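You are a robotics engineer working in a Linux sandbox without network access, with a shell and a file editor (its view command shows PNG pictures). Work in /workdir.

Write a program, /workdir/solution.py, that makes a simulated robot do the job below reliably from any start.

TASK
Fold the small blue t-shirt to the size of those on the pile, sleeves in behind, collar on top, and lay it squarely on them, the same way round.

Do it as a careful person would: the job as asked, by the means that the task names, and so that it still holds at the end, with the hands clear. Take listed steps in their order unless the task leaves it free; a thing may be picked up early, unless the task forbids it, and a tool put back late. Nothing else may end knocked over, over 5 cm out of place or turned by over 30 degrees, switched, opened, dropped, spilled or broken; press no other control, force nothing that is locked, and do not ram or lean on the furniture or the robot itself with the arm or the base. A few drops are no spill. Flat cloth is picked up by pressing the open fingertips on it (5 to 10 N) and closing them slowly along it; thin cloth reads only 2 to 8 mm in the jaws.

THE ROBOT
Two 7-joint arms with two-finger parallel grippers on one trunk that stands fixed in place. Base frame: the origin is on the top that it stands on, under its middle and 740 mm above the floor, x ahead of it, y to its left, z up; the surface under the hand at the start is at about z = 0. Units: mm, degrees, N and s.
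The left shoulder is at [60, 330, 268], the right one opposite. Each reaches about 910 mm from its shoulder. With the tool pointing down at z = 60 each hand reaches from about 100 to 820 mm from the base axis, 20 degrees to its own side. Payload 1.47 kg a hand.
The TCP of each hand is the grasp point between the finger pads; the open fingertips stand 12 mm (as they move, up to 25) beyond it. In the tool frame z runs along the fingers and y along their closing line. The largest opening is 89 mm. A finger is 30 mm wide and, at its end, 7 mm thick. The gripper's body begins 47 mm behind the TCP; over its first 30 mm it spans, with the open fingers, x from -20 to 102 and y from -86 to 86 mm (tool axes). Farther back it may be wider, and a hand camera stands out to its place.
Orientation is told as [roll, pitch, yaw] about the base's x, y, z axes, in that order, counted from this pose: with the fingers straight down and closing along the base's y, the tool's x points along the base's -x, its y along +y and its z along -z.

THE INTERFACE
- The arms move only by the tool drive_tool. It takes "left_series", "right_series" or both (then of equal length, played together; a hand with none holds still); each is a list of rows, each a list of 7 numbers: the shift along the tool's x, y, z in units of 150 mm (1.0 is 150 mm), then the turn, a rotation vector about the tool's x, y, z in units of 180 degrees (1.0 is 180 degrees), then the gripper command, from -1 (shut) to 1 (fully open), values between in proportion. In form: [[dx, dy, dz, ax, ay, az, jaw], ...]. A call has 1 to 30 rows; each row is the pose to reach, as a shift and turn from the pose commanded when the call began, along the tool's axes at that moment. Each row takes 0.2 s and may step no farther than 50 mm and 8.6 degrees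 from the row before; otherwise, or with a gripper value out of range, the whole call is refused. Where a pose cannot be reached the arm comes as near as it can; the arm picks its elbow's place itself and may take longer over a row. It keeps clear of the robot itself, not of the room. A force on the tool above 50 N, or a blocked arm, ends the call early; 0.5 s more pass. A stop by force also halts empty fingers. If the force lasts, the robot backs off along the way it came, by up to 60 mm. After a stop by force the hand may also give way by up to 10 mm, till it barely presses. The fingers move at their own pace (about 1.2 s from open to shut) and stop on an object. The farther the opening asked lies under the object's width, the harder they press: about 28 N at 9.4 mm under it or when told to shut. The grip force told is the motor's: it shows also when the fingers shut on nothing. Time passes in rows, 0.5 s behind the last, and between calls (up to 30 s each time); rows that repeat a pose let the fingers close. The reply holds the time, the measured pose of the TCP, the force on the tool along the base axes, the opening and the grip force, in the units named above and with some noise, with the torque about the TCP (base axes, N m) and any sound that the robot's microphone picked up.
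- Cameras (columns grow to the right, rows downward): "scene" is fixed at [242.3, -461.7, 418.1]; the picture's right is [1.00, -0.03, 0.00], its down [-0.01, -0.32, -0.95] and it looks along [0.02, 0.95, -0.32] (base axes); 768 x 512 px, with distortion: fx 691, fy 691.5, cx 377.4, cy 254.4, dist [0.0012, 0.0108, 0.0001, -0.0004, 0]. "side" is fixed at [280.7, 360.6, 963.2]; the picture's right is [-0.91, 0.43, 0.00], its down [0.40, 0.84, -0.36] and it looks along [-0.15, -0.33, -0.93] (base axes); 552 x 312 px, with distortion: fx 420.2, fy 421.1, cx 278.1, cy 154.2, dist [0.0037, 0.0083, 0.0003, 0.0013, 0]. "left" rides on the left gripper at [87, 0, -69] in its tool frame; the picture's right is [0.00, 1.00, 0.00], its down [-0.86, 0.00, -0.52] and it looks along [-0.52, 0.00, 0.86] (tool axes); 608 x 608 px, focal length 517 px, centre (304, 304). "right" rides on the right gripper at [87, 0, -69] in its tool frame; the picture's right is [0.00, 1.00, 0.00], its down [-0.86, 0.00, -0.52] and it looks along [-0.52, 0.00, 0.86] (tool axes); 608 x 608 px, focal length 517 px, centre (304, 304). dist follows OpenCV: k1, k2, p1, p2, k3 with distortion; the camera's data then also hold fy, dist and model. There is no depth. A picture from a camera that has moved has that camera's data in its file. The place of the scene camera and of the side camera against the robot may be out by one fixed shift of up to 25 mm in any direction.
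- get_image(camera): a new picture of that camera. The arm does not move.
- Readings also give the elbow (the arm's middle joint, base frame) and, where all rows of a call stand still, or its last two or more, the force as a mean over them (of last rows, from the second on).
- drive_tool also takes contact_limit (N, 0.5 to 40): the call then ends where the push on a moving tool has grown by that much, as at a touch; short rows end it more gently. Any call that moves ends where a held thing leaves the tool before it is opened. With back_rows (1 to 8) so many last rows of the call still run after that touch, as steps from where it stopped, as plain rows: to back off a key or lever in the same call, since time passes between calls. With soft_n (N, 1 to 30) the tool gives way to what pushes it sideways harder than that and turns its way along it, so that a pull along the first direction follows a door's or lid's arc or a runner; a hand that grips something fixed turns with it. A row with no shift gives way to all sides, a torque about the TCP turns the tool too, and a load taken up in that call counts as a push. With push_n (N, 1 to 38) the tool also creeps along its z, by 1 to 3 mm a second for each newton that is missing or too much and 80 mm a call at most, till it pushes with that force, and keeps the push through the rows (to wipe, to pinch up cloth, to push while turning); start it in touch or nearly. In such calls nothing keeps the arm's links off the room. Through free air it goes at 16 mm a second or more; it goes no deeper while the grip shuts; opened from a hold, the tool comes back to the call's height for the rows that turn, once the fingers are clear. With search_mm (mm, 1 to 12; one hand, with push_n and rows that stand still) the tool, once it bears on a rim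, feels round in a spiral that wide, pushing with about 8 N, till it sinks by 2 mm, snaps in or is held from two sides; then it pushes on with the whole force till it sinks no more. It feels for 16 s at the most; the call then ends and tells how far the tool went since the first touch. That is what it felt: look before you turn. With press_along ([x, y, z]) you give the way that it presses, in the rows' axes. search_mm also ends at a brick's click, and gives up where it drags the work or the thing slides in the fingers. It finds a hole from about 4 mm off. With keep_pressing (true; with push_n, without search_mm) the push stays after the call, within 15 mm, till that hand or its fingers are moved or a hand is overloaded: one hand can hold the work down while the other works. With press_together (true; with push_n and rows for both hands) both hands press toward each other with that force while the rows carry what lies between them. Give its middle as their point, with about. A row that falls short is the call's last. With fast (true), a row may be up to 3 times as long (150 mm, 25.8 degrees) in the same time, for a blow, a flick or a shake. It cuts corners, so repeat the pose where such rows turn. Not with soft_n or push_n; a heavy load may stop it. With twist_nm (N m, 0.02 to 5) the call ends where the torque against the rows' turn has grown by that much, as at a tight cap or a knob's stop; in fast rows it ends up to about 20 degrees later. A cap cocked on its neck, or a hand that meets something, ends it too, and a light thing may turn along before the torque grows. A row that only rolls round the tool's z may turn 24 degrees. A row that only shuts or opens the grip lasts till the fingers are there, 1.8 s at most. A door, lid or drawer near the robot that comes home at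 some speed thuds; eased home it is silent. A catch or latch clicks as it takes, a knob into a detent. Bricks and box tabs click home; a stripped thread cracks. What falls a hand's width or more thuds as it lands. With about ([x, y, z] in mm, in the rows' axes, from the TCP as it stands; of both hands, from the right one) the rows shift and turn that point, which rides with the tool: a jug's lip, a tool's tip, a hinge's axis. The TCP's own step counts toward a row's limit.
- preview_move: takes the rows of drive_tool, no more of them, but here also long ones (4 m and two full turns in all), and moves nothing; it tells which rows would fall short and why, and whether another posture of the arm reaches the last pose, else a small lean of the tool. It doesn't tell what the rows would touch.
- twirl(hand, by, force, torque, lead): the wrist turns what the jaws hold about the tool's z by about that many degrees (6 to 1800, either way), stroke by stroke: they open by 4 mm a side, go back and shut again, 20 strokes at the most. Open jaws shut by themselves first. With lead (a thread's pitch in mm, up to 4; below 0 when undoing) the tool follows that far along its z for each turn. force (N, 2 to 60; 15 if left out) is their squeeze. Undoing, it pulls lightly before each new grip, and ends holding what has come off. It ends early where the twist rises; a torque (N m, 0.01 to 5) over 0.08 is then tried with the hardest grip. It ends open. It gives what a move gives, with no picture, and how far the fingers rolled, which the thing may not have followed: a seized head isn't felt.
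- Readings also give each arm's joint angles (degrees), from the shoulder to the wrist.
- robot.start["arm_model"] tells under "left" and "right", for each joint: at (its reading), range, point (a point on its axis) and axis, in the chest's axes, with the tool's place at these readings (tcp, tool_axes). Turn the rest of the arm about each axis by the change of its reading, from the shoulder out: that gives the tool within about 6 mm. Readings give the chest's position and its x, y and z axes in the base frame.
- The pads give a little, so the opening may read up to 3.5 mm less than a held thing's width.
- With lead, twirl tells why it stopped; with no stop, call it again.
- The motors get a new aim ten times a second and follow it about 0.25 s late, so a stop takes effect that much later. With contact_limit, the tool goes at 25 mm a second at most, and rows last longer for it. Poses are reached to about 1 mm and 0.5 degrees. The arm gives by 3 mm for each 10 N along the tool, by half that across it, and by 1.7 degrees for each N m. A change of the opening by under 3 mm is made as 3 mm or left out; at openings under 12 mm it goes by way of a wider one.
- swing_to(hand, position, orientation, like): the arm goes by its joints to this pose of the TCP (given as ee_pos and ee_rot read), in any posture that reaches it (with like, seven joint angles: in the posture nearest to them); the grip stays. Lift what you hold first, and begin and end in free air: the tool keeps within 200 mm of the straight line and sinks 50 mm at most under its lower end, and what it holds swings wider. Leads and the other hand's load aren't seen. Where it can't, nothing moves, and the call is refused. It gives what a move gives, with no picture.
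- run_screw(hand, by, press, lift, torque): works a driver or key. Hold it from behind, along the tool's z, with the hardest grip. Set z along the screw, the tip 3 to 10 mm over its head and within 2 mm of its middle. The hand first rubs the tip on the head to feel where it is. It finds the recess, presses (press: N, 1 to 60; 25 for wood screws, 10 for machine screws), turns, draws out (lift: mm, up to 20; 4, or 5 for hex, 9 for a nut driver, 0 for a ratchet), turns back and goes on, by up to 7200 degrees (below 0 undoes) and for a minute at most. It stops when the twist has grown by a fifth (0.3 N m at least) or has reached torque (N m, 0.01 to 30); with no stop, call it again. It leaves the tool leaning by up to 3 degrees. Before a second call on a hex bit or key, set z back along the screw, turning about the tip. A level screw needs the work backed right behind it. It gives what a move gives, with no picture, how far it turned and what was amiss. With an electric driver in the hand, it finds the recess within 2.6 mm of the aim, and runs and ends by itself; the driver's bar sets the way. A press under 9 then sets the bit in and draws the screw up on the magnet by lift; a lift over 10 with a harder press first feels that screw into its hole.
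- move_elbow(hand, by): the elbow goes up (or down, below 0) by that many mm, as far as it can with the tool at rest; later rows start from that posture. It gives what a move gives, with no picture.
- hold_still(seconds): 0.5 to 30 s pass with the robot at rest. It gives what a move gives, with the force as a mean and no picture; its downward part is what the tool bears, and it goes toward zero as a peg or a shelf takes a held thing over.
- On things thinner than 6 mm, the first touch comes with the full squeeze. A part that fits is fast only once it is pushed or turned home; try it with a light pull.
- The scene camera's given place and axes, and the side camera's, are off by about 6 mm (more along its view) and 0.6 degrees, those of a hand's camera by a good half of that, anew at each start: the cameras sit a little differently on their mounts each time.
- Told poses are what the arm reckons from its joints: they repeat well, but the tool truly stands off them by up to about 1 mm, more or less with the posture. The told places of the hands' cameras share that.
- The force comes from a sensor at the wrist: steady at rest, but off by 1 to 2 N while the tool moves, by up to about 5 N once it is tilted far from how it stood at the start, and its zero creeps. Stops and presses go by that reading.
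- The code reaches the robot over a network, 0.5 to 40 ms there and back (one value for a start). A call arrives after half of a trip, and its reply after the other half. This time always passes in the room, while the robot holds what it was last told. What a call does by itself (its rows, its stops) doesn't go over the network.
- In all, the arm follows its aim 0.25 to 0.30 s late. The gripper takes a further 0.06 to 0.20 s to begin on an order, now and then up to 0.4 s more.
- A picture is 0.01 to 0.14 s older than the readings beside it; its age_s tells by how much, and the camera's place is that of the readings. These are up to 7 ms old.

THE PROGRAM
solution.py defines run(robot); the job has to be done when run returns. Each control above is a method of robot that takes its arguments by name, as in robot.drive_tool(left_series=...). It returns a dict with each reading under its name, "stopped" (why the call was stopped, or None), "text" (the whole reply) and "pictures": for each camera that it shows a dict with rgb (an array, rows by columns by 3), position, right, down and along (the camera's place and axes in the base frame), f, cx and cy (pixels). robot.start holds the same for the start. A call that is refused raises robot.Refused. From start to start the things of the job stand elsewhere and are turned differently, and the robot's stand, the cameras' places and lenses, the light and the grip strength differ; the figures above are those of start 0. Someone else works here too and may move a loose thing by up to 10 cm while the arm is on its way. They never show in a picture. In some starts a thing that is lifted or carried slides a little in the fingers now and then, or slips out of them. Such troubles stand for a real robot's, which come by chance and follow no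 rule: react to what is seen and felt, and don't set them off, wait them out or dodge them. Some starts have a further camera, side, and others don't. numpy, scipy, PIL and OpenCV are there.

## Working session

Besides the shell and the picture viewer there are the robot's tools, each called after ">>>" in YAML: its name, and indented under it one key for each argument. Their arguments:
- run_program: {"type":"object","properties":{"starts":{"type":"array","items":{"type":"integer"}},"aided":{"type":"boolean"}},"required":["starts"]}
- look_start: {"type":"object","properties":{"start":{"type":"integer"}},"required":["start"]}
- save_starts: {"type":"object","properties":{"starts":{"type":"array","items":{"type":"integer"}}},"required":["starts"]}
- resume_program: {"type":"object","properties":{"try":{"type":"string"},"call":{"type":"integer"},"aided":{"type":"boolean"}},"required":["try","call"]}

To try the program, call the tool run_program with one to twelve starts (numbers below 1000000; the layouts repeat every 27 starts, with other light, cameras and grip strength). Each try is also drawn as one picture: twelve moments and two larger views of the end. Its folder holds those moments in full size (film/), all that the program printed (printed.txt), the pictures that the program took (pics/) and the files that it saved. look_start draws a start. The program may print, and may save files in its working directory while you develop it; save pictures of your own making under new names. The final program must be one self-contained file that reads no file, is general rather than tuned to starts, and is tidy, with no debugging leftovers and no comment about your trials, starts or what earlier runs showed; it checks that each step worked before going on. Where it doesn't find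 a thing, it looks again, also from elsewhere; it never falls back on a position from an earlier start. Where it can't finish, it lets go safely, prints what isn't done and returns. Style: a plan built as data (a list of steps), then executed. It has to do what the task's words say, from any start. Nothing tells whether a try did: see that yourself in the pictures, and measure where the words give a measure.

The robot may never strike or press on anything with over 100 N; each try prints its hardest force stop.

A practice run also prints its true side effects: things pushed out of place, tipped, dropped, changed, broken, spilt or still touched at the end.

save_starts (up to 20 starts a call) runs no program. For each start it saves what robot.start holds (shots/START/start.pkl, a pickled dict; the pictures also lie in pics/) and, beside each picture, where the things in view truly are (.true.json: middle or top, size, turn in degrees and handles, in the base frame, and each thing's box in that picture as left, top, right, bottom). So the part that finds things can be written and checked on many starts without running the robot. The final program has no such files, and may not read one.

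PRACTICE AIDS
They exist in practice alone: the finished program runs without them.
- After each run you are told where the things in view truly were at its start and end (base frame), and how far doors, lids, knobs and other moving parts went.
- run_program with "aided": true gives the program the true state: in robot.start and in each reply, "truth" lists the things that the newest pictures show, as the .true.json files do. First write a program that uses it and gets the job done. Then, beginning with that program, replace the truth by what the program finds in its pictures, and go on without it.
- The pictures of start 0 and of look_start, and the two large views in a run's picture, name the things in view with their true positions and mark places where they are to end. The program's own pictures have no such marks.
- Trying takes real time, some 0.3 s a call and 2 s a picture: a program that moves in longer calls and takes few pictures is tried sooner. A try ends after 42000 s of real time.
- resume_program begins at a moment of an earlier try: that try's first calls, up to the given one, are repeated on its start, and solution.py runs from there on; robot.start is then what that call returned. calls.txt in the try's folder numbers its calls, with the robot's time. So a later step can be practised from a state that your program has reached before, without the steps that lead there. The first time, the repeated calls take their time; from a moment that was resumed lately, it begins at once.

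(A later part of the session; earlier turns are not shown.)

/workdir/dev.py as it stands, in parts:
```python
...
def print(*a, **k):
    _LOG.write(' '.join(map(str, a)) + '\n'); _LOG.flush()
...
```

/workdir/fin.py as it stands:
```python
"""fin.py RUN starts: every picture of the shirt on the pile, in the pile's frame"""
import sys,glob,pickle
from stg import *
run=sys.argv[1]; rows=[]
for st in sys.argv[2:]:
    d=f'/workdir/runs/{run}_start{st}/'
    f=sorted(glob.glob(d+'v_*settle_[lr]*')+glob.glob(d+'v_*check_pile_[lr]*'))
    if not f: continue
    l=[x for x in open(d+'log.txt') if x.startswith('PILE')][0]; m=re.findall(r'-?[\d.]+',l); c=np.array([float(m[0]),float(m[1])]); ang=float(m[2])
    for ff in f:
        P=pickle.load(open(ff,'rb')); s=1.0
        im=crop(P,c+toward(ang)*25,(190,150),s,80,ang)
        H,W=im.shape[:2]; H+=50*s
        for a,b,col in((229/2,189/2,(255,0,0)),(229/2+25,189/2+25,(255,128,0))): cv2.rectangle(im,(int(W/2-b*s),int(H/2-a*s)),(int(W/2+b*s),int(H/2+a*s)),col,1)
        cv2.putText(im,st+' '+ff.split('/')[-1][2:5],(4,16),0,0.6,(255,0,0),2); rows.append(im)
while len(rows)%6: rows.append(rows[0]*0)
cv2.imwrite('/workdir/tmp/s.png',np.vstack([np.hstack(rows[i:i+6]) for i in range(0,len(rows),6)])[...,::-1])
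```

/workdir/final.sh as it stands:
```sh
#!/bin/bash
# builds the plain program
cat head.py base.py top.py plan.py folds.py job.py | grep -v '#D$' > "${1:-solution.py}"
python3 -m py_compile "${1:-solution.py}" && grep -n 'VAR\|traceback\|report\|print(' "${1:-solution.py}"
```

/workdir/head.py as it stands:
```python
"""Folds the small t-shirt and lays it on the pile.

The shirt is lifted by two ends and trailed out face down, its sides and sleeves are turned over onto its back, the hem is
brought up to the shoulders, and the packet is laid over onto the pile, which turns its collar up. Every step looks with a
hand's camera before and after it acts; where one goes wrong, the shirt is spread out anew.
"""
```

```bash
cd /workdir && for s in 0 9 13 2; do grep -E '^(PILE|SETBACK|MISS|GRIP|FINAL|Not done|CRASH|OFF|Could)' tmp/log$s.txt | cut -c1-200; echo; done; timeout 400 python3 tmp/t5.py 15 23 12 2>&1 | tail
```

```text
PILE [ 314.9 -106.8] 19.96395687024118 186.95017185165432 228.4607518211853 62.00985189208467 1.0085510780395999 wall 680.0
GRIP left 3.0 0
GRIP left 3.0 0
GRIP right 3.0 0
GRIP left 3.0 3
GRIP right 3.0 3
GRIP left 3.0 -10
GRIP right 3.0 -10
OFF [  0.2 -10.7]
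FINAL slack 0 print 0.89 at [ 0.2 -2. ] creases 0.0 over -5.7 [(-5, -5), (-5, -5), (-7, -5)] wider -10 longer -12 bulges [-5, -5, -5]

PILE [ 434.8 -129.3] -21.008815721808027 187.61277290107157 228.78165311586554 61.590737398749354 1.008239054593523 wall 776.0
GRIP left 3.0 0
GRIP left 3.0 0
GRIP right 3.0 0
GRIP left 3.0 3
GRIP right 3.0 3
GRIP left 3.0 -10
GRIP right 3.0 -10
OFF [ -0.1 -10.7]
FINAL slack 0 print 0.9 at [-0.1 -1.9] creases 0.0 over -5.5 [(-5, -5), (-5, -5), (-6, -6)] wider -10 longer -11 bulges [-5, -5, -6]

PILE [ 443.7 -164.7] 16.891956571246872 187.7643701961327 228.69105179768061 61.77189385130555 1.0086625155680373 wall 776.0
GRIP left 3.0 0
GRIP right 3.0 0
GRIP left 3.0 0
GRIP left 3.0 3
GRIP right 3.0 3
GRIP left 3.0 -10
GRIP right 3.0 -10
OFF [  0.  -10.4]
FINAL slack 0 print 0.89 at [ 0.  -1.6] creases 0.0 over -5.3 [(-5, -5), (-5, -5), (-6, -6)] wider -10 longer -11 bulges [-5, -5, -6]

PILE [ 228.1 -548.6] 20.86219196705653 187.62527194879735 228.6186705726859 61.725622640826145 1.0084243569643152 wall 776.0
GRIP right 3.0 0
GRIP left 3.0 0
GRIP right 3.0 0
GRIP left 3.0 0
GRIP left 3.0 3
GRIP right 3.0 3
GRIP left 3.0 -10
GRIP right 3.0 -10
OFF [  0.1 -10.8]
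FINAL slack 0 print 0.89 at [ 0.1 -1.7] creases 0.0 over -5.6 [(-5, -5), (-5, -5), (-6, -6)] wider -10 longer -11 bulges [-5, -5, -6]

15 cpu 43 sim 140 F:1 L:-1.83 F:1 L:-1.69 F:-3 F:13 N:-5 F:20 F:-5 F:22 F:5 F:slack ['SITE [489.6 155.3] 17 [  9.3 -10.8  12.5  -3.6]']
23 cpu 41 sim 133 F:0 L:1.418 F:0 L:4.0 N:-115 N:-117 N:-114 N:-116 F:18 F:19 F:11 F:22 F:5 F:slack ['SITE [648.3 242.2] -11 [ 8.2  6.   0.  19.8]']
12 cpu 8 sim 128 F:8 L:8.076 F:8 L:11.15 F:25 F:25 F:21 F:25 F:2 F:slack ['SITE [617.1  34. ] 2 [15.8 16.2 25.  25. ]']
```

```bash
cd /workdir && ls runs | tail -3 && ./mk.sh base.py top.py plan.py folds.py job.py var.py && python3 -m py_compile solution.py && grep -n 'TIME_LIMIT\b.*=\|lays_undone' solution.py && mkdir -p old11 && cp head.py base.py top.py plan.py folds.py job.py old11/ && ./final.sh tmp/final.py
```

```text
021_start144
021_start145
021_start146
920:TIME_LIMIT, TIME_TO_REDO = 700.0, 220.0
984:        self.sites, self.misses, self.lays_undone = {}, 0, 0
1351:        self.lays_undone += 1
1506:            fault = pile.fault(view, patch, shirt, 3 * self.lays_undone if self.time_left() > TIME_TO_REDO else 6)
1534:            print(f"Could not {name}: {trouble}.")
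1539:                print(f"The hands could not be parked: {more}.")
1541:                print("Not done: " + "; ".join(entry[0] for entry in PLAN[at:]) + ".")
```

>>> run_program:
  starts: [147,148,149,150,151,152,153,154,155,156,157,158]
  aided: false

```text
start 147: the program ran to its end; ended at 413 s after 285 calls; force stops 0; side effects: none; picture: runs/022_start147/film.png
truly, at the start (base frame, mm): small blue t-shirt middle [313.0, -3.0, 26.0], its own corners (two of the hem, then the upper outer ends) [[331.0, -7.0, 1.0], [289.0, 45.0, 1.0], [262.0, 77.0, 5.0], [389.0, -65.0, 1.0]], the middle of its top edge [295.0, 111.0, 1.0], 24% lying open; folded blue t-shirt middle [290.0, -360.0, 52.0], turned -77.0 degrees; folded blue t-shirt middle [296.0, -350.0, 31.0], turned -76.0 degrees; folded blue t-shirt middle [292.0, -356.0, 10.0], turned -79.0 degrees; clothes basket middle [404.0, 460.0, 25.0], turned -90.0 degrees
truly, at the end (base frame, mm): small blue t-shirt middle [284.0, -351.0, 77.0], its own corners (two of the hem, then the upper outer ends) [[363.0, -297.0, 70.0], [393.0, -392.0, 66.0], [279.0, -322.0, 74.0], [326.0, -357.0, 74.0]], the middle of its top edge [396.0, -319.0, 63.0], 28% lying open; folded blue t-shirt middle [290.0, -360.0, 52.0], turned -77.0 degrees

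start 148: the program ran to its end; ended at 437 s after 248 calls; force stops 0; side effects: none; picture: runs/022_start148/film.png
truly, at the start (base frame, mm): small blue t-shirt middle [337.0, 72.0, 26.0], its own corners (two of the hem, then the upper outer ends) [[353.0, 62.0, 1.0], [330.0, 125.0, 1.0], [315.0, 164.0, 5.0], [389.0, -12.0, 1.0]], the middle of its top edge [358.0, 185.0, 1.0], 24% lying open; clothes basket middle [454.0, 610.0, 25.0], turned -90.0 degrees; folded blue t-shirt middle [444.0, -165.0, 52.0], turned -73.0 degrees; folded blue t-shirt middle [449.0, -158.0, 31.0], turned -72.0 degrees; washing powder box middle [699.0, 620.0, 65.0], turned -85.0 degrees; folded blue t-shirt middle [446.0, -164.0, 10.0], turned -74.0 degrees
truly, at the end (base frame, mm): small blue t-shirt middle [438.0, -160.0, 76.0], its own corners (two of the hem, then the upper outer ends) [[525.0, -65.0, 71.0], [558.0, -197.0, 64.0], [423.0, -179.0, 76.0], [443.0, -164.0, 75.0]], the middle of its top edge [549.0, -131.0, 64.0], 28% lying open

start 149: the program ran to its end; ended at 211 s after 143 calls; force stops 0; side effects: none; picture: runs/022_start149/film.png
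truly, at the start (base frame, mm): small blue t-shirt middle [309.0, 172.0, 26.0], its own corners (two of the hem, then the upper outer ends) [[324.0, 161.0, 1.0], [306.0, 225.0, 1.0], [293.0, 265.0, 5.0], [355.0, 84.0, 1.0]], the middle of its top edge [337.0, 283.0, 1.0], 23% lying open; clothes basket middle [454.0, 610.0, 25.0], turned -90.0 degrees; folded blue t-shirt middle [290.0, -307.0, 52.0], turned -65.0 degrees; folded blue t-shirt middle [292.0, -305.0, 31.0], turned -64.0 degrees
truly, at the end (base frame, mm): small blue t-shirt middle [286.0, -308.0, 78.0], its own corners (two of the hem, then the upper outer ends) [[333.0, -201.0, 76.0], [383.0, -310.0, 76.0], [324.0, -271.0, 79.0], [345.0, -324.0, 89.0]], the middle of its top edge [396.0, -266.0, 63.0], 28% lying open; folded blue t-shirt middle [290.0, -307.0, 52.0], turned -65.0 degrees; folded blue t-shirt middle [292.0, -305.0, 31.0], turned -64.0 degrees

start 150: the program ran to its end; ended at 724 s after 432 calls; force stops 0; side effects: none; picture: runs/022_start150/film.png
truly, at the start (base frame, mm): small blue t-shirt middle [162.0, 74.0, 26.0], its own corners (two of the hem, then the upper outer ends) [[179.0, 65.0, 1.0], [153.0, 127.0, 1.0], [136.0, 165.0, 5.0], [218.0, -7.0, 1.0]], the middle of its top edge [177.0, 188.0, 1.0], 24% lying open; folded blue t-shirt middle [280.0, -231.0, 52.0], turned -99.0 degrees; folded blue t-shirt middle [285.0, -233.0, 31.0], turned -98.0 degrees; washing powder box middle [499.0, 520.0, 65.0], turned -85.0 degrees; folded blue t-shirt middle [279.0, -240.0, 10.0], turned -101.0 degrees; clothes basket middle [254.0, 510.0, 25.0], turned -90.0 degrees
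truly, at the end (base frame, mm): small blue t-shirt middle [303.0, 102.0, 5.0], its own corners (two of the hem, then the upper outer ends) [[511.0, 161.0, 5.0], [472.0, -74.0, 2.0], [175.0, -67.0, 1.0], [302.0, 205.0, 21.0]], the middle of its top edge [121.0, 148.0, 2.0], 85% lying open; folded blue t-shirt middle [280.0, -231.0, 52.0], turned -99.0 degrees

start 151: the program ran to its end; ended at 239 s after 154 calls; force stops 0; side effects: none; picture: runs/022_start151/film.png
truly, at the start (base frame, mm): small blue t-shirt middle [298.0, 129.0, 26.0], its own corners (two of the hem, then the upper outer ends) [[317.0, 124.0, 1.0], [275.0, 177.0, 1.0], [249.0, 210.0, 5.0], [374.0, 65.0, 1.0]], the middle of its top edge [282.0, 243.0, 1.0], 24% lying open; folded blue t-shirt middle [418.0, -180.0, 52.0], turned -69.0 degrees; folded blue t-shirt middle [422.0, -176.0, 31.0], turned -68.0 degrees; folded blue t-shirt middle [419.0, -181.0, 10.0], turned -71.0 degrees; clothes basket middle [454.0, 660.0, 25.0], turned -90.0 degrees; washing powder box middle [699.0, 670.0, 65.0], turned -85.0 degrees
truly, at the end (base frame, mm): small blue t-shirt middle [407.0, -185.0, 76.0], its own corners (two of the hem, then the upper outer ends) [[507.0, -89.0, 72.0], [526.0, -193.0, 70.0], [428.0, -157.0, 83.0], [401.0, -198.0, 80.0]], the middle of its top edge [509.0, -149.0, 73.0], 28% lying open

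start 152: the program ran to its end; ended at 449 s after 286 calls; force stops 0; side effects: none; picture: runs/022_start152/film.png
truly, at the start (base frame, mm): small blue t-shirt middle [383.0, -79.0, 26.0], its own corners (two of the hem, then the upper outer ends) [[398.0, -91.0, 1.0], [381.0, -26.0, 1.0], [369.0, 14.0, 5.0], [427.0, -168.0, 1.0]], the middle of its top edge [413.0, 31.0, 1.0], 24% lying open; folded blue t-shirt middle [412.0, -370.0, 52.0], turned -85.0 degrees; folded blue t-shirt middle [419.0, -361.0, 31.0], turned -84.0 degrees; folded blue t-shirt middle [414.0, -369.0, 10.0], turned -87.0 degrees
truly, at the end (base frame, mm): small blue t-shirt middle [412.0, -369.0, 77.0], its own corners (two of the hem, then the upper outer ends) [[496.0, -316.0, 67.0], [492.0, -408.0, 66.0], [443.0, -398.0, 77.0], [453.0, -394.0, 77.0]], the middle of its top edge [535.0, -373.0, 53.0], 28% lying open; folded blue t-shirt middle [412.0, -370.0, 52.0], turned -85.0 degrees

start 153: the program ran to its end; ended at 222 s after 156 calls; force stops 0; side effects: none; picture: runs/022_start153/film.png
truly, at the start (base frame, mm): small blue t-shirt middle [321.0, 2.0, 26.0], its own corners (two of the hem, then the upper outer ends) [[340.0, 3.0, 1.0], [286.0, 42.0, 1.0], [251.0, 66.0, 5.0], [411.0, -38.0, 1.0]], the middle of its top edge [274.0, 107.0, 1.0], 24% lying open; folded blue t-shirt middle [290.0, -366.0, 52.0], turned -65.0 degrees; folded blue t-shirt middle [292.0, -364.0, 31.0], turned -64.0 degrees; folded blue t-shirt middle [290.0, -371.0, 10.0], turned -66.0 degrees; clothes basket middle [454.0, 510.0, 25.0], turned -90.0 degrees
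truly, at the end (base frame, mm): small blue t-shirt middle [281.0, -368.0, 78.0], its own corners (two of the hem, then the upper outer ends) [[325.0, -257.0, 70.0], [377.0, -377.0, 70.0], [334.0, -376.0, 76.0], [258.0, -334.0, 74.0]], the middle of its top edge [395.0, -323.0, 63.0], 28% lying open; folded blue t-shirt middle [290.0, -366.0, 52.0], turned -65.0 degrees; folded blue t-shirt middle [292.0, -364.0, 31.0], turned -64.0 degrees

start 154: the program ran to its end; ended at 228 s after 140 calls; force stops 0; side effects: none; picture: runs/022_start154/film.png
truly, at the start (base frame, mm): small blue t-shirt middle [357.0, 3.0, 26.0], its own corners (two of the hem, then the upper outer ends) [[374.0, -6.0, 1.0], [347.0, 55.0, 1.0], [329.0, 94.0, 5.0], [415.0, -77.0, 1.0]], the middle of its top edge [370.0, 117.0, 1.0], 24% lying open; folded blue t-shirt middle [278.0, -275.0, 52.0], turned -89.0 degrees; folded blue t-shirt middle [286.0, -269.0, 31.0], turned -88.0 degrees; folded blue t-shirt middle [279.0, -277.0, 10.0], turned -90.0 degrees; clothes basket middle [404.0, 460.0, 25.0], turned -90.0 degrees; washing powder box middle [649.0, 470.0, 65.0], turned -85.0 degrees
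truly, at the end (base frame, mm): small blue t-shirt middle [268.0, -273.0, 77.0], its own corners (two of the hem, then the upper outer ends) [[364.0, -211.0, 74.0], [360.0, -315.0, 64.0], [307.0, -234.0, 85.0], [316.0, -294.0, 74.0]], the middle of its top edge [382.0, -269.0, 64.0], 27% lying open; folded blue t-shirt middle [278.0, -275.0, 52.0], turned -89.0 degrees

start 155: the program ran to its end; ended at 456 s after 307 calls; force stops 0; side effects: none; picture: runs/022_start155/film.png
truly, at the start (base frame, mm): small blue t-shirt middle [444.0, 148.0, 26.0], its own corners (two of the hem, then the upper outer ends) [[454.0, 132.0, 1.0], [463.0, 198.0, 1.0], [468.0, 240.0, 5.0], [451.0, 50.0, 1.0]], the middle of its top edge [515.0, 239.0, 1.0], 24% lying open; folded blue t-shirt middle [236.0, -215.0, 52.0], turned -155.0 degrees; folded blue t-shirt middle [241.0, -217.0, 31.0], turned -154.0 degrees; folded blue t-shirt middle [234.0, -213.0, 10.0], turned -157.0 degrees
truly, at the end (base frame, mm): small blue t-shirt middle [241.0, -216.0, 76.0], its own corners (two of the hem, then the upper outer ends) [[358.0, -251.0, 47.0], [215.0, -337.0, 65.0], [276.0, -267.0, 77.0], [291.0, -212.0, 74.0]], the middle of its top edge [300.0, -311.0, 63.0], 31% lying open; folded blue t-shirt middle [236.0, -215.0, 52.0], turned -155.0 degrees

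start 156: the program ran to its end; ended at 210 s after 140 calls; force stops 0; side effects: none; picture: runs/022_start156/film.png
truly, at the start (base frame, mm): small blue t-shirt middle [300.0, -40.0, 26.0], its own corners (two of the hem, then the upper outer ends) [[318.0, -45.0, 1.0], [278.0, 9.0, 1.0], [253.0, 42.0, 5.0], [373.0, -106.0, 1.0]], the middle of its top edge [288.0, 74.0, 1.0], 24% lying open; folded blue t-shirt middle [349.0, -353.0, 52.0], turned -67.0 degrees; folded blue t-shirt middle [352.0, -350.0, 31.0], turned -66.0 degrees; folded blue t-shirt middle [350.0, -356.0, 10.0], turned -68.0 degrees
truly, at the end (base frame, mm): small blue t-shirt middle [353.0, -350.0, 80.0], its own corners (two of the hem, then the upper outer ends) [[424.0, -288.0, 67.0], [446.0, -370.0, 64.0], [391.0, -302.0, 90.0], [381.0, -350.0, 79.0]], the middle of its top edge [461.0, -307.0, 54.0], 27% lying open; folded blue t-shirt middle [349.0, -353.0, 52.0], turned -67.0 degrees; folded blue t-shirt middle [352.0, -350.0, 31.0], turned -66.0 degrees

start 157: the program ran to its end; ended at 567 s after 364 calls; force stops 0; side effects: none; picture: runs/022_start157/film.png
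truly, at the start (base frame, mm): small blue t-shirt middle [327.0, 69.0, 26.0], its own corners (two of the hem, then the upper outer ends) [[344.0, 62.0, 1.0], [309.0, 120.0, 1.0], [287.0, 155.0, 5.0], [394.0, -3.0, 1.0]], the middle of its top edge [324.0, 184.0, 1.0], 24% lying open; clothes basket middle [454.0, 510.0, 25.0], turned -90.0 degrees; washing powder box middle [699.0, 520.0, 65.0], turned -85.0 degrees; folded blue t-shirt middle [367.0, -391.0, 52.0], turned -75.0 degrees; folded blue t-shirt middle [372.0, -383.0, 31.0], turned -73.0 degrees; folded blue t-shirt middle [368.0, -389.0, 10.0], turned -76.0 degrees
truly, at the end (base frame, mm): small blue t-shirt middle [369.0, -398.0, 76.0], its own corners (two of the hem, then the upper outer ends) [[425.0, -293.0, 64.0], [465.0, -467.0, 59.0], [432.0, -348.0, 73.0], [402.0, -415.0, 75.0]], the middle of its top edge [483.0, -381.0, 63.0], 30% lying open; folded blue t-shirt middle [367.0, -391.0, 52.0], turned -75.0 degrees

start 158: the program ran to its end; ended at 726 s after 478 calls; force stops 0; side effects: none; picture: runs/022_start158/film.png
truly, at the start (base frame, mm): small blue t-shirt middle [338.0, 233.0, 26.0], its own corners (two of the hem, then the upper outer ends) [[357.0, 229.0, 1.0], [315.0, 281.0, 1.0], [289.0, 314.0, 5.0], [414.0, 170.0, 1.0]], the middle of its top edge [322.0, 347.0, 1.0], 24% lying open; folded blue t-shirt middle [464.0, -137.0, 52.0], turned -101.0 degrees; folded blue t-shirt middle [470.0, -141.0, 31.0], turned -100.0 degrees; folded blue t-shirt middle [463.0, -144.0, 10.0], turned -103.0 degrees; clothes basket middle [454.0, 660.0, 25.0], turned -90.0 degrees; washing powder box middle [699.0, 670.0, 65.0], turned -85.0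 degrees
truly, at the end (base frame, mm): small blue t-shirt middle [463.0, -131.0, 73.0], its own corners (two of the hem, then the upper outer ends) [[567.0, -55.0, 69.0], [558.0, -198.0, 73.0], [472.0, -177.0, 71.0], [500.0, -108.0, 74.0]], the middle of its top edge [576.0, -172.0, 64.0], 31% lying open
```

```bash
cd /workdir && for s in $(seq 147 158); do echo "=== $s"; grep -E '^(PILE|SETBACK|MISS|AGAIN|HOOKED|GENTLY|PACKET|OFF|FINAL|SITE|Not done|CRASH)|STOP.*passed its limit' runs/022_start$s/log.txt | uniq | cut -c1-190; done
```

```text
=== 147
PILE [ 286.6 -353.3] 13.691113778207917 180.04930050569612 214.78060581251717 57.68640088395131 0.9316518540602172 wall 736.0
SITE [620.4 -31.5] -3 [15.8 16.4 25.  25. ]
PACKET 190.0 215.0 0.93 1.8
PACKET 190.0 223.0 0.91 2.0
OFF [ 11.7 -33.5]
FINAL slack 0 print 1.08 at [ 11.7 -37.2] creases 8.0 over 16.5 [(5, 11), (3, 11), (-7, -7)] wider 8 longer 10 bulges [4, 6, -7]
SETBACK draw it into place the shirt lies askew 
SITE [201.9  43.6] 192 [25.  16.8 25.  25. ]
PACKET 184.0 211.0 0.92 2.6
OFF [ 15.6 -28.8]
FINAL slack 3 print 1.03 at [ 15.6 -26.6] creases 140.0 over 12.1 [(11, 13), (-5, 1), (-6, -4)] wider 6 longer 3 bulges [2, 1, -4]
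=== 148
PILE [ 442.7 -160.3] 17.94514953575591 180.80931561475558 217.6614456592722 58.596372793231126 0.9307025286224911 wall 788.0
SITE [657.  190.9] -17 [12.   8.9  0.  12.5]
SITE [167. 210.] 180 [25.   9.5 25.   0. ]
PACKET 180.0 221.0 0.94 10.7
PACKET 176.0 217.0 0.94 10.4
OFF [  5.2 -11.1]
FINAL slack 0 print 0.93 at [  5.2 -11.5] creases 264.0 over 16.4 [(5, 17), (-1, 7), (-7, -5)] wider 4 longer 6 bulges [8, 6, -5]
=== 149
PILE [ 289.7 -307.3] 26.09888026070062 179.2020701181178 214.1018880236569 52.50833865003483 0.9297451895187534 wall 788.0
SITE [646.4 -36.6] -6 [15.8 20.  25.  25. ]
PACKET 174.0 213.0 0.96 2.1
PACKET 174.0 215.0 0.93 1.9
OFF [ -5.9 -15.3]
FINAL slack 0 print 0.98 at [ -5.9 -15.6] creases 44.0 over 13.0 [(-2, 10), (-2, 4), (-1, 5)] wider -5 longer 14 bulges [8, 4, 5]
=== 150
PILE [ 275.4 -229.4] -8.571849216856014 177.25318813682122 212.7365538153885 62.19242585947654 0.9289218235212212 wall 588.0
SITE [482.6 196.3] 21 [ 17.5 -12.6  -2.5 -11.3]
GENTLY -9
SITE [ 81.4 142.4] 161 [ 23.  -12.3  -6.2  17.5]
SETBACK fold the hem up the arms have no room for the next move 
SETBACK spread the shirt out face down the time is up 
Not done: spread the shirt out face down; draw the sleeves out; fold one side and its sleeve in; fold the other side and its sleeve in; fold the hem up; turn the folded shirt round; lay the 
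=== 151
PILE [ 416.8 -175.6] 21.782082994431395 179.2749297861806 215.14644517478743 57.646429557790725 0.9316997925522914 wall 788.0
SITE [596.4 205.3] 18 [ 9.7  7.4 11.5  7.5]
MISS stopped in row 5 (left hand): the arm was blocked (hand on the other arm); the commanded pose is now the measured one
AGAIN left
PACKET 182.0 231.0 0.93 2.0
PACKET 182.0 229.0 0.93 3.2
OFF [ 4.2 17.4]
FINAL slack 0 print 0.96 at [ 4.2 10.1] creases 144.0 over 18.4 [(-1, 1), (7, 19), (1, 5)] wider 6 longer 12 bulges [1, 8, 2]
=== 152
PILE [ 410.7 -370.8] 5.741818557826264 179.18850895442003 216.29579799749376 57.28153657817592 0.9261638346413436 wall 786.0
SITE [664.5  25.9] 10 [15.8 18.8 25.  25. ]
PACKET 190.0 221.0 0.94 2.2
PACKET 194.0 219.0 0.91 1.5
OFF [-0.8 -8.1]
FINAL slack 0 print 0.96 at [ -0.8 -10.1] creases 0.0 over 25.0 [(1, 3), (14, 23), (-4, -2)] wider 14 longer 7 bulges [2, 6, -2]
SETBACK draw it into place the shirt lies askew 
PACKET 166.0 211.0 0.97 5.6
PACKET 170.0 215.0 0.95 4.4
OFF [ -4.  -24.8]
FINAL slack 3 print 0.97 at [ -4.  -24.6] creases 196.0 over 18.2 [(-3, 5), (-3, 1), (-6, -6)] wider -6 longer 15 bulges [4, 0, -6]
=== 153
PILE [ 287.4 -368.3] 26.565963047054133 179.78461487418681 216.10027499550773 48.28463625563728 0.9270168624065797 wall 786.0
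SITE [628.4  17. ] 4 [15.8 18.4 25.  25. ]
PACKET 174.0 211.0 0.96 10.8
PACKET 174.0 209.0 0.95 4.0
OFF [-14.9 -20.5]
FINAL slack 0 print 0.99 at [-14.9 -17. ] creases 64.0 over 10.8 [(-3, 7), (-1, 5), (-3, -1)] wider -4 longer 10 bulges [4, 4, -1]
=== 154
PILE [ 275.9 -273.9] 1.9081411308931957 180.00691888600102 216.57944500388075 48.484009264828956 0.9278250365257623 wall 738.0
SITE [647.4 -13.4] -9 [15.8 16.1 25.  25. ]
PACKET 180.0 211.0 0.92 4.0
PACKET 180.0 211.0 0.92 3.2
OFF [ 2.7 -6.5]
FINAL slack 0 print 0.9 at [ 2.7 -3.7] creases 0.0 over 16.2 [(6, 16), (-2, 4), (2, 4)] wider 5 longer 9 bulges [6, 4, 4]
=== 155
PILE [ 238.9 -215.5] -65.56034810107336 179.45181999755462 214.85021083635132 61.802029482803846 0.9273961253900079 wall 788.0
SITE [674.  -16.5] -17 [13.9 14.6 19.1 13.8]
PACKET 186.0 219.0 0.95 1.8
PACKET 186.0 219.0 0.94 4.1
OFF [10.1 -7.3]
FINAL slack 0 print 0.95 at [10.1 -8.8] creases 12.0 over 31.2 [(18, 32), (-6, 4), (3, 5)] wider 11 longer 16 bulges [6, 4, 2]
SETBACK draw it into place the shirt lies askew 
PACKET 190.0 211.0 0.95 3.1
PACKET 190.0 213.0 0.96 6.7
OFF [  1.3 -27.4]
FINAL slack 3 print 0.92 at [  1.3 -25.8] creases 0.0 over 23.5 [(12, 24), (6, 12), (-5, -3)] wider 17 longer 6 bulges [8, 4, -3]
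=== 156
PILE [ 350.7 -348.5] 23.929973731618826 181.0594898484074 216.65639554685072 44.352740620507234 0.9283236920708902 wall 786.0
SITE [615.3  -2.5] 3 [19.5 16.2 25.  23. ]
PACKET 178.0 209.0 0.93 4.3
PACKET 178.0 209.0 0.93 4.6
OFF [  1.3 -23.7]
FINAL slack 0 print 1.0 at [  1.3 -20. ] creases 24.0 over 16.6 [(-2, 2), (-2, 2), (-9, -7)] wider -4 longer 10 bulges [2, 2, -7]
=== 157
PILE [ 368.  -390.6] 15.557552405366078 181.48083710480674 216.32663331466358 44.853576706297815 0.9273764374156155 wall 784.0
SITE [634. -15.] 0 [15.8 18.8 25.  21.2]
PACKET 180.0 217.0 0.95 10.4
PACKET 180.0 213.0 0.94 10.0
OFF [ -6.2 -12.7]
FINAL slack 0 print 1.0 at [ -6.2 -11. ] creases 180.0 over 26.5 [(-6, -4), (8, 26), (-7, -5)] wider 3 longer -2 bulges [-4, 16, -5]
SETBACK draw it into place the shirt lies askew 
SITE [167.  30.] 180 [25.  16.8 25.  25. ]
PACKET 176.0 209.0 0.95 6.0
OFF [-13.9 -32.4]
FINAL slack 6 print 0.98 at [-13.9 -28.6] creases 12.0 over 24.5 [(0, 6), (14, 26), (-5, -5)] wider 15 longer 6 bulges [6, 6, -5]
=== 158
PILE [ 462.8 -133.4] -11.004095668984647 182.64768992038813 219.12997639674705 52.10071807559774 0.926553704371961 wall 786.0
SITE [522.6 255. ] 36 [ 4.8  5.2 17.5  6.9]
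PACKET 174.0 213.0 0.95 9.5
PACKET 178.0 223.0 0.93 7.6
OFF [  1.3 -11.2]
FINAL slack 0 print 0.98 at [  1.3 -13.3] creases 16.0 over 17.4 [(12, 14), (4, 16), (6, 6)] wider 16 longer 25 bulges [4, 14, 2]
SETBACK draw it into place a part of the shirt sticks out 
GENTLY -1
SITE [167. 210.] 180 [25.   9.5 25.   0. ]
GENTLY -13
MISS the hands do not get where they should
GENTLY -7
AGAIN right
PACKET 194.0 211.0 0.94 12.1
OFF [ -7.2 -22.1]
FINAL slack 6 print 0.94 at [ -7.2 -18.4] creases 36.0 over 20.2 [(16, 18), (4, 8), (-5, -5)] wider 20 longer 10 bulges [6, 4, -5]
```

```bash
cd /workdir && rm -f tmp/s.png && python3 fin.py 022 $(seq 147 158) && python3 -c "
from PIL import Image; print(Image.open('tmp/s.png').size)"
```

```text
(1800, 1140)
```

View /workdir/tmp/s.png

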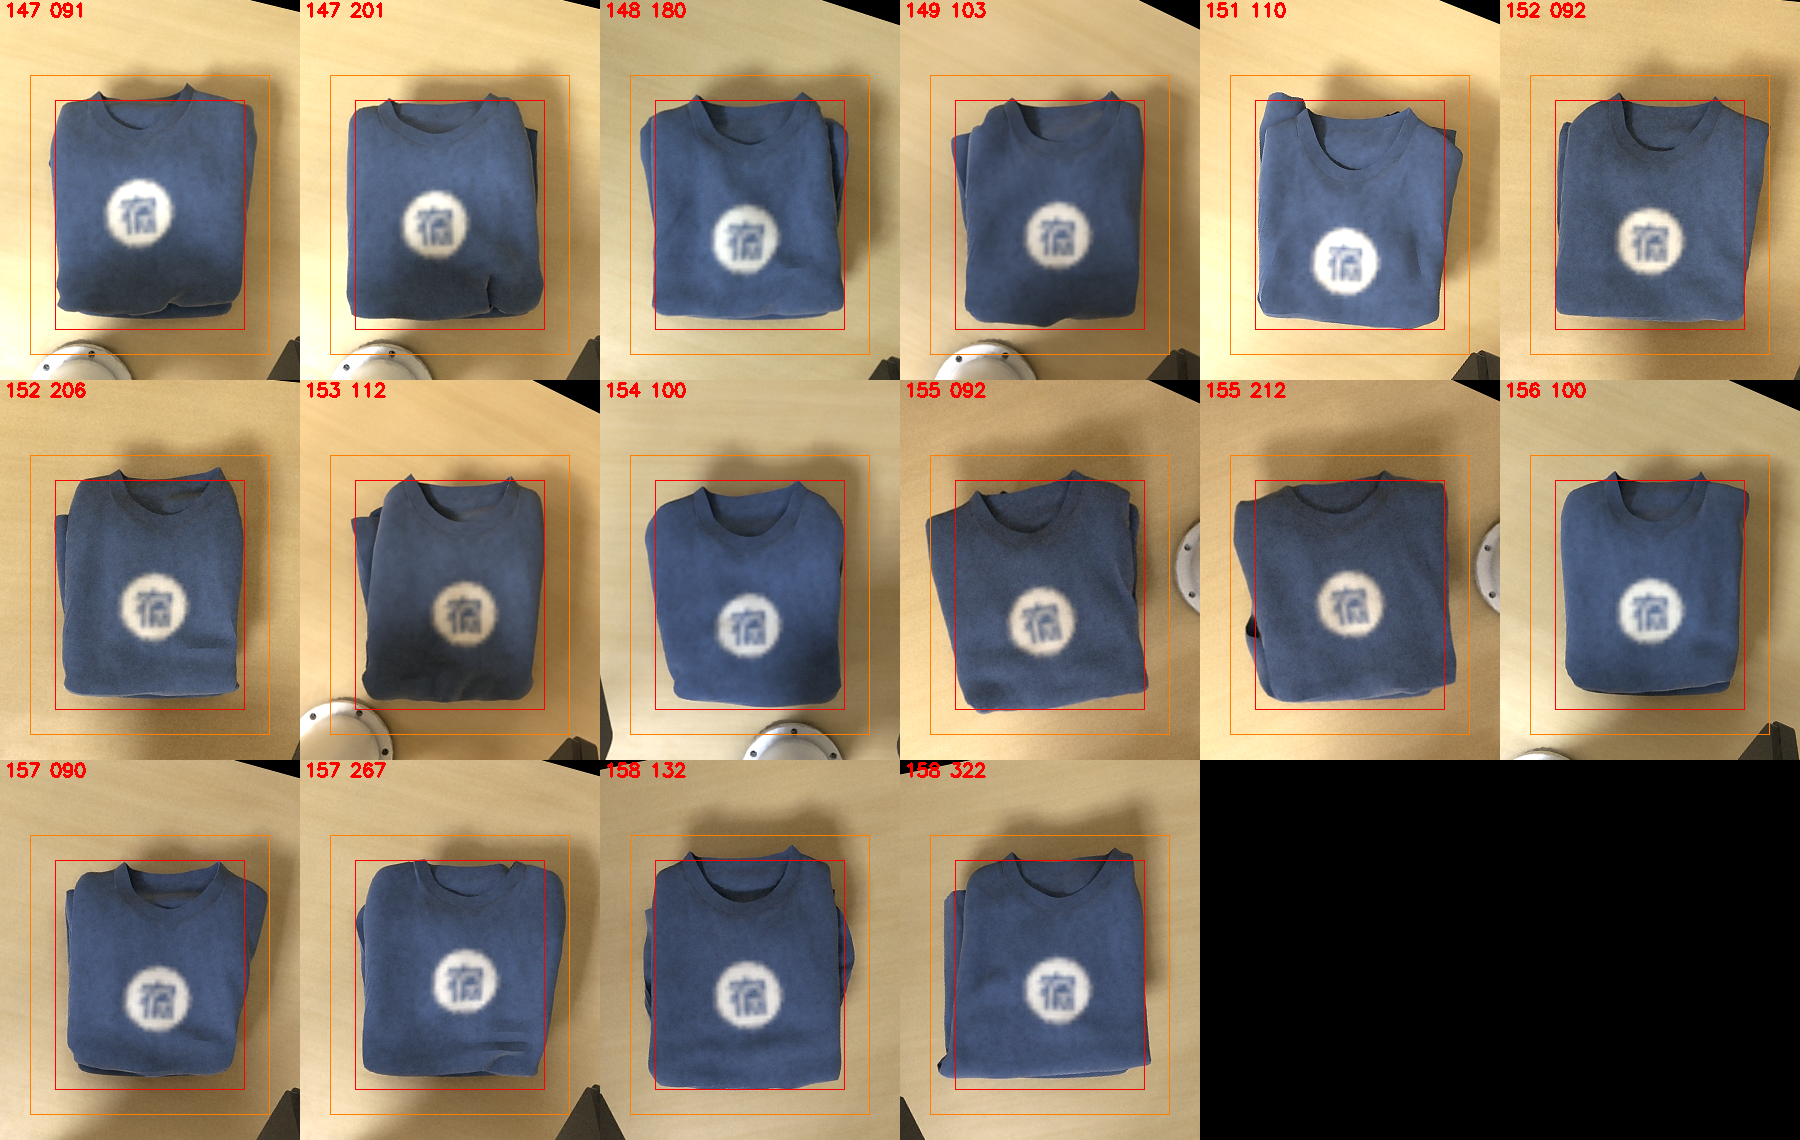

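```bash
cd /workdir && cat fin.py; grep -n -B12 -A6 'hand on the other arm' runs/022_start151/log.txt | cut -c1-220
```

```text
"""fin.py RUN starts: every picture of the shirt on the pile, in the pile's frame"""
import sys,glob,pickle
from stg import *
run=sys.argv[1]; rows=[]
for st in sys.argv[2:]:
    d=f'/workdir/runs/{run}_start{st}/'
    f=sorted(glob.glob(d+'v_*settle_[lr]*')+glob.glob(d+'v_*check_pile_[lr]*'))
    if not f: continue
    l=[x for x in open(d+'log.txt') if x.startswith('PILE')][0]; m=re.findall(r'-?[\d.]+',l); c=np.array([float(m[0]),float(m[1])]); ang=float(m[2])
    for ff in f:
        P=pickle.load(open(ff,'rb')); s=1.0
        im=crop(P,c+toward(ang)*25,(190,150),s,80,ang)
        H,W=im.shape[:2]; H+=50*s
        for a,b,col in((229/2,189/2,(255,0,0)),(229/2+25,189/2+25,(255,128,0))): cv2.rectangle(im,(int(W/2-b*s),int(H/2-a*s)),(int(W/2+b*s),int(H/2+a*s)),col,1)
        cv2.putText(im,st+' '+ff.split('/')[-1][2:5],(4,16),0,0.6,(255,0,0),2); rows.append(im)
while len(rows)%6: rows.append(rows[0]*0)
cv2.imwrite('/workdir/tmp/s.png',np.vstack([np.hstack(rows[i:i+6]) for i in range(0,len(rows),6)])[...,::-1])
96-#58 [2468s t=138.8] release n=5 l:[428 203 148.8] [-0 -0 -160] F[-0.1, -0.2, 0.0] o30.4 g0.1 r:[189 76 149.3] [-0 0 21] F[0.1, 0.3, -0.1] o29.6 g0.0
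97-#59 [2479s t=142.2] park n=10 l:[312 329 479.5] [0 -0 180] F[0.0, -0.1, 0.1] o88.9 g0.0 r:[309 -328 484.2] [0 0 -180] F[0.1, -0.2, -0.2] o88.5 g0.1
98-#60 [2482s t=143.4] find_shirt n=3 l:[331 146 575.0] [-0 31 179] F[0.1, -0.2, -0.1] o88.9 g0.1 r:[309 -328 484.2] [0 0 -180] F[0.4, -0.2, -0.4] o88.5 g0.0
99-#61 pic find_shirt left
100-FRAME [585.1 222.1] 20.1 L [95. 93. 91. 89. 79. 77. 73. 69.] R [83. 91. 87. 87. 87. 87. 87. 87.] top [27. 17.  7. 11. 11.  7.  1. 13. 29.] bottom [447. 441. 441. 439. 439. 439. 439. 439. 231.]
101-SIDE -1 crease 92 cuff [ 87. 130.] corner [ 87. 443.]
102-STEP fold the hem up
103-FRAME [585.1 222.1] 20.1 L [95. 93. 91. 89. 79. 77. 73. 69.] R [83. 91. 87. 87. 87. 87. 87. 87.] top [27. 17.  7. 11. 11.  7.  1. 13. 29.] bottom [447. 441. 441. 439. 439. 439. 439. 439. 231.]
104-FIT 12 0.0 {'left': [[166, 112, 26, 98, 0, 9, 0], [581, 283, 50, 110, 3, -8, 30]], 'right': [[199, 10, 27, -70, -4, 12, 0], [611, 178, 54, -70, 17, 8, 30]]}
105-#62 [2493s t=145.9] pinch n=5 l:[166 111 137.1] [2 9 -82] F[-0.3, 0.0, 0.3] o41.4 g0.1 r:[200 6 138.5] [0 -12 110] F[0.2, 0.0, -0.3] o42.6 g0.0
106-#63 [2503s t=147.7] gather n=3 l:[165 111 43.6] [1 9 -82] F[-0.5, 0.3, 0.1] o41.4 g0.1 r:[201 6 44.9] [0 -13 110] F[0.3, -0.1, -0.3] o42.6 g0.0
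107-#64 [2633s t=151.5] gather n=5 l:[193 73 40.8] [3 -2 -79] F[0.0, 3.5, -2.6] o2.3 g20.7 r:[212 -6 36.5] [1 -18 107] F[0.5, -2.6, -0.9] o2.3 g20.9
108:    STOP stopped in row 5 (left hand): the arm was blocked (hand on the other arm); the commanded pose is now the measured one
109:MISS stopped in row 5 (left hand): the arm was blocked (hand on the other arm); the commanded pose is now the measured one
110-#65 [2690s t=153.3] let_go n=2 l:[165 116 48.9] [2 10 -81] F[-0.4, 2.6, -0.8] o2.3 g21.3 r:[199 13 51.1] [0 -12 110] F[0.8, -2.5, 0.3] o2.3 g20.3
111-#66 [2731s t=154.9] let_go n=1 l:[165 117 49.3] [2 10 -81] F[0.1, 3.1, -0.5] o42.6 g0.1 r:[199 13 51.2] [0 -12 110] F[0.0, -3.1, 0.2] o41.4 g0.0
112-#67 [2735s t=156.2] let_go n=4 l:[164 115 198.2] [2 8 -82] F[-1.1, 7.8, 0.2] o42.6 g0.1 r:[199 14 198.0] [0 -13 110] F[1.0, -8.2, -0.8] o41.4 g0.1
113-#68 [2740s t=157.8] park n=5 l:[310 324 483.1] [-1 -0 -180] F[-0.3, 0.1, 0.0] o88.9 g0.1 r:[310 -316 486.3] [1 0 -180] F[-0.2, 0.2, -0.3] o88.9 g0.2
114-#69 [2746s t=160.1] straighten n=0 l:[310 330 480.5] [-0 0 180] F[0.0, -0.1, 0.1] o88.9 g0.1 r:[310 -316 486.2] [1 0 -180] F[0.0, 0.3, -0.6] o88.9 g0.0
115-#70 [2749s t=161.0] straighten n=0 l:[310 330 480.4] [-0 0 -180] F[-0.3, 0.1, 0.1] o88.9 g0.0 r:[311 -329 479.9] [0 -0 -180] F[-0.1, 0.1, -0.5] o88.9 g0.1
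```

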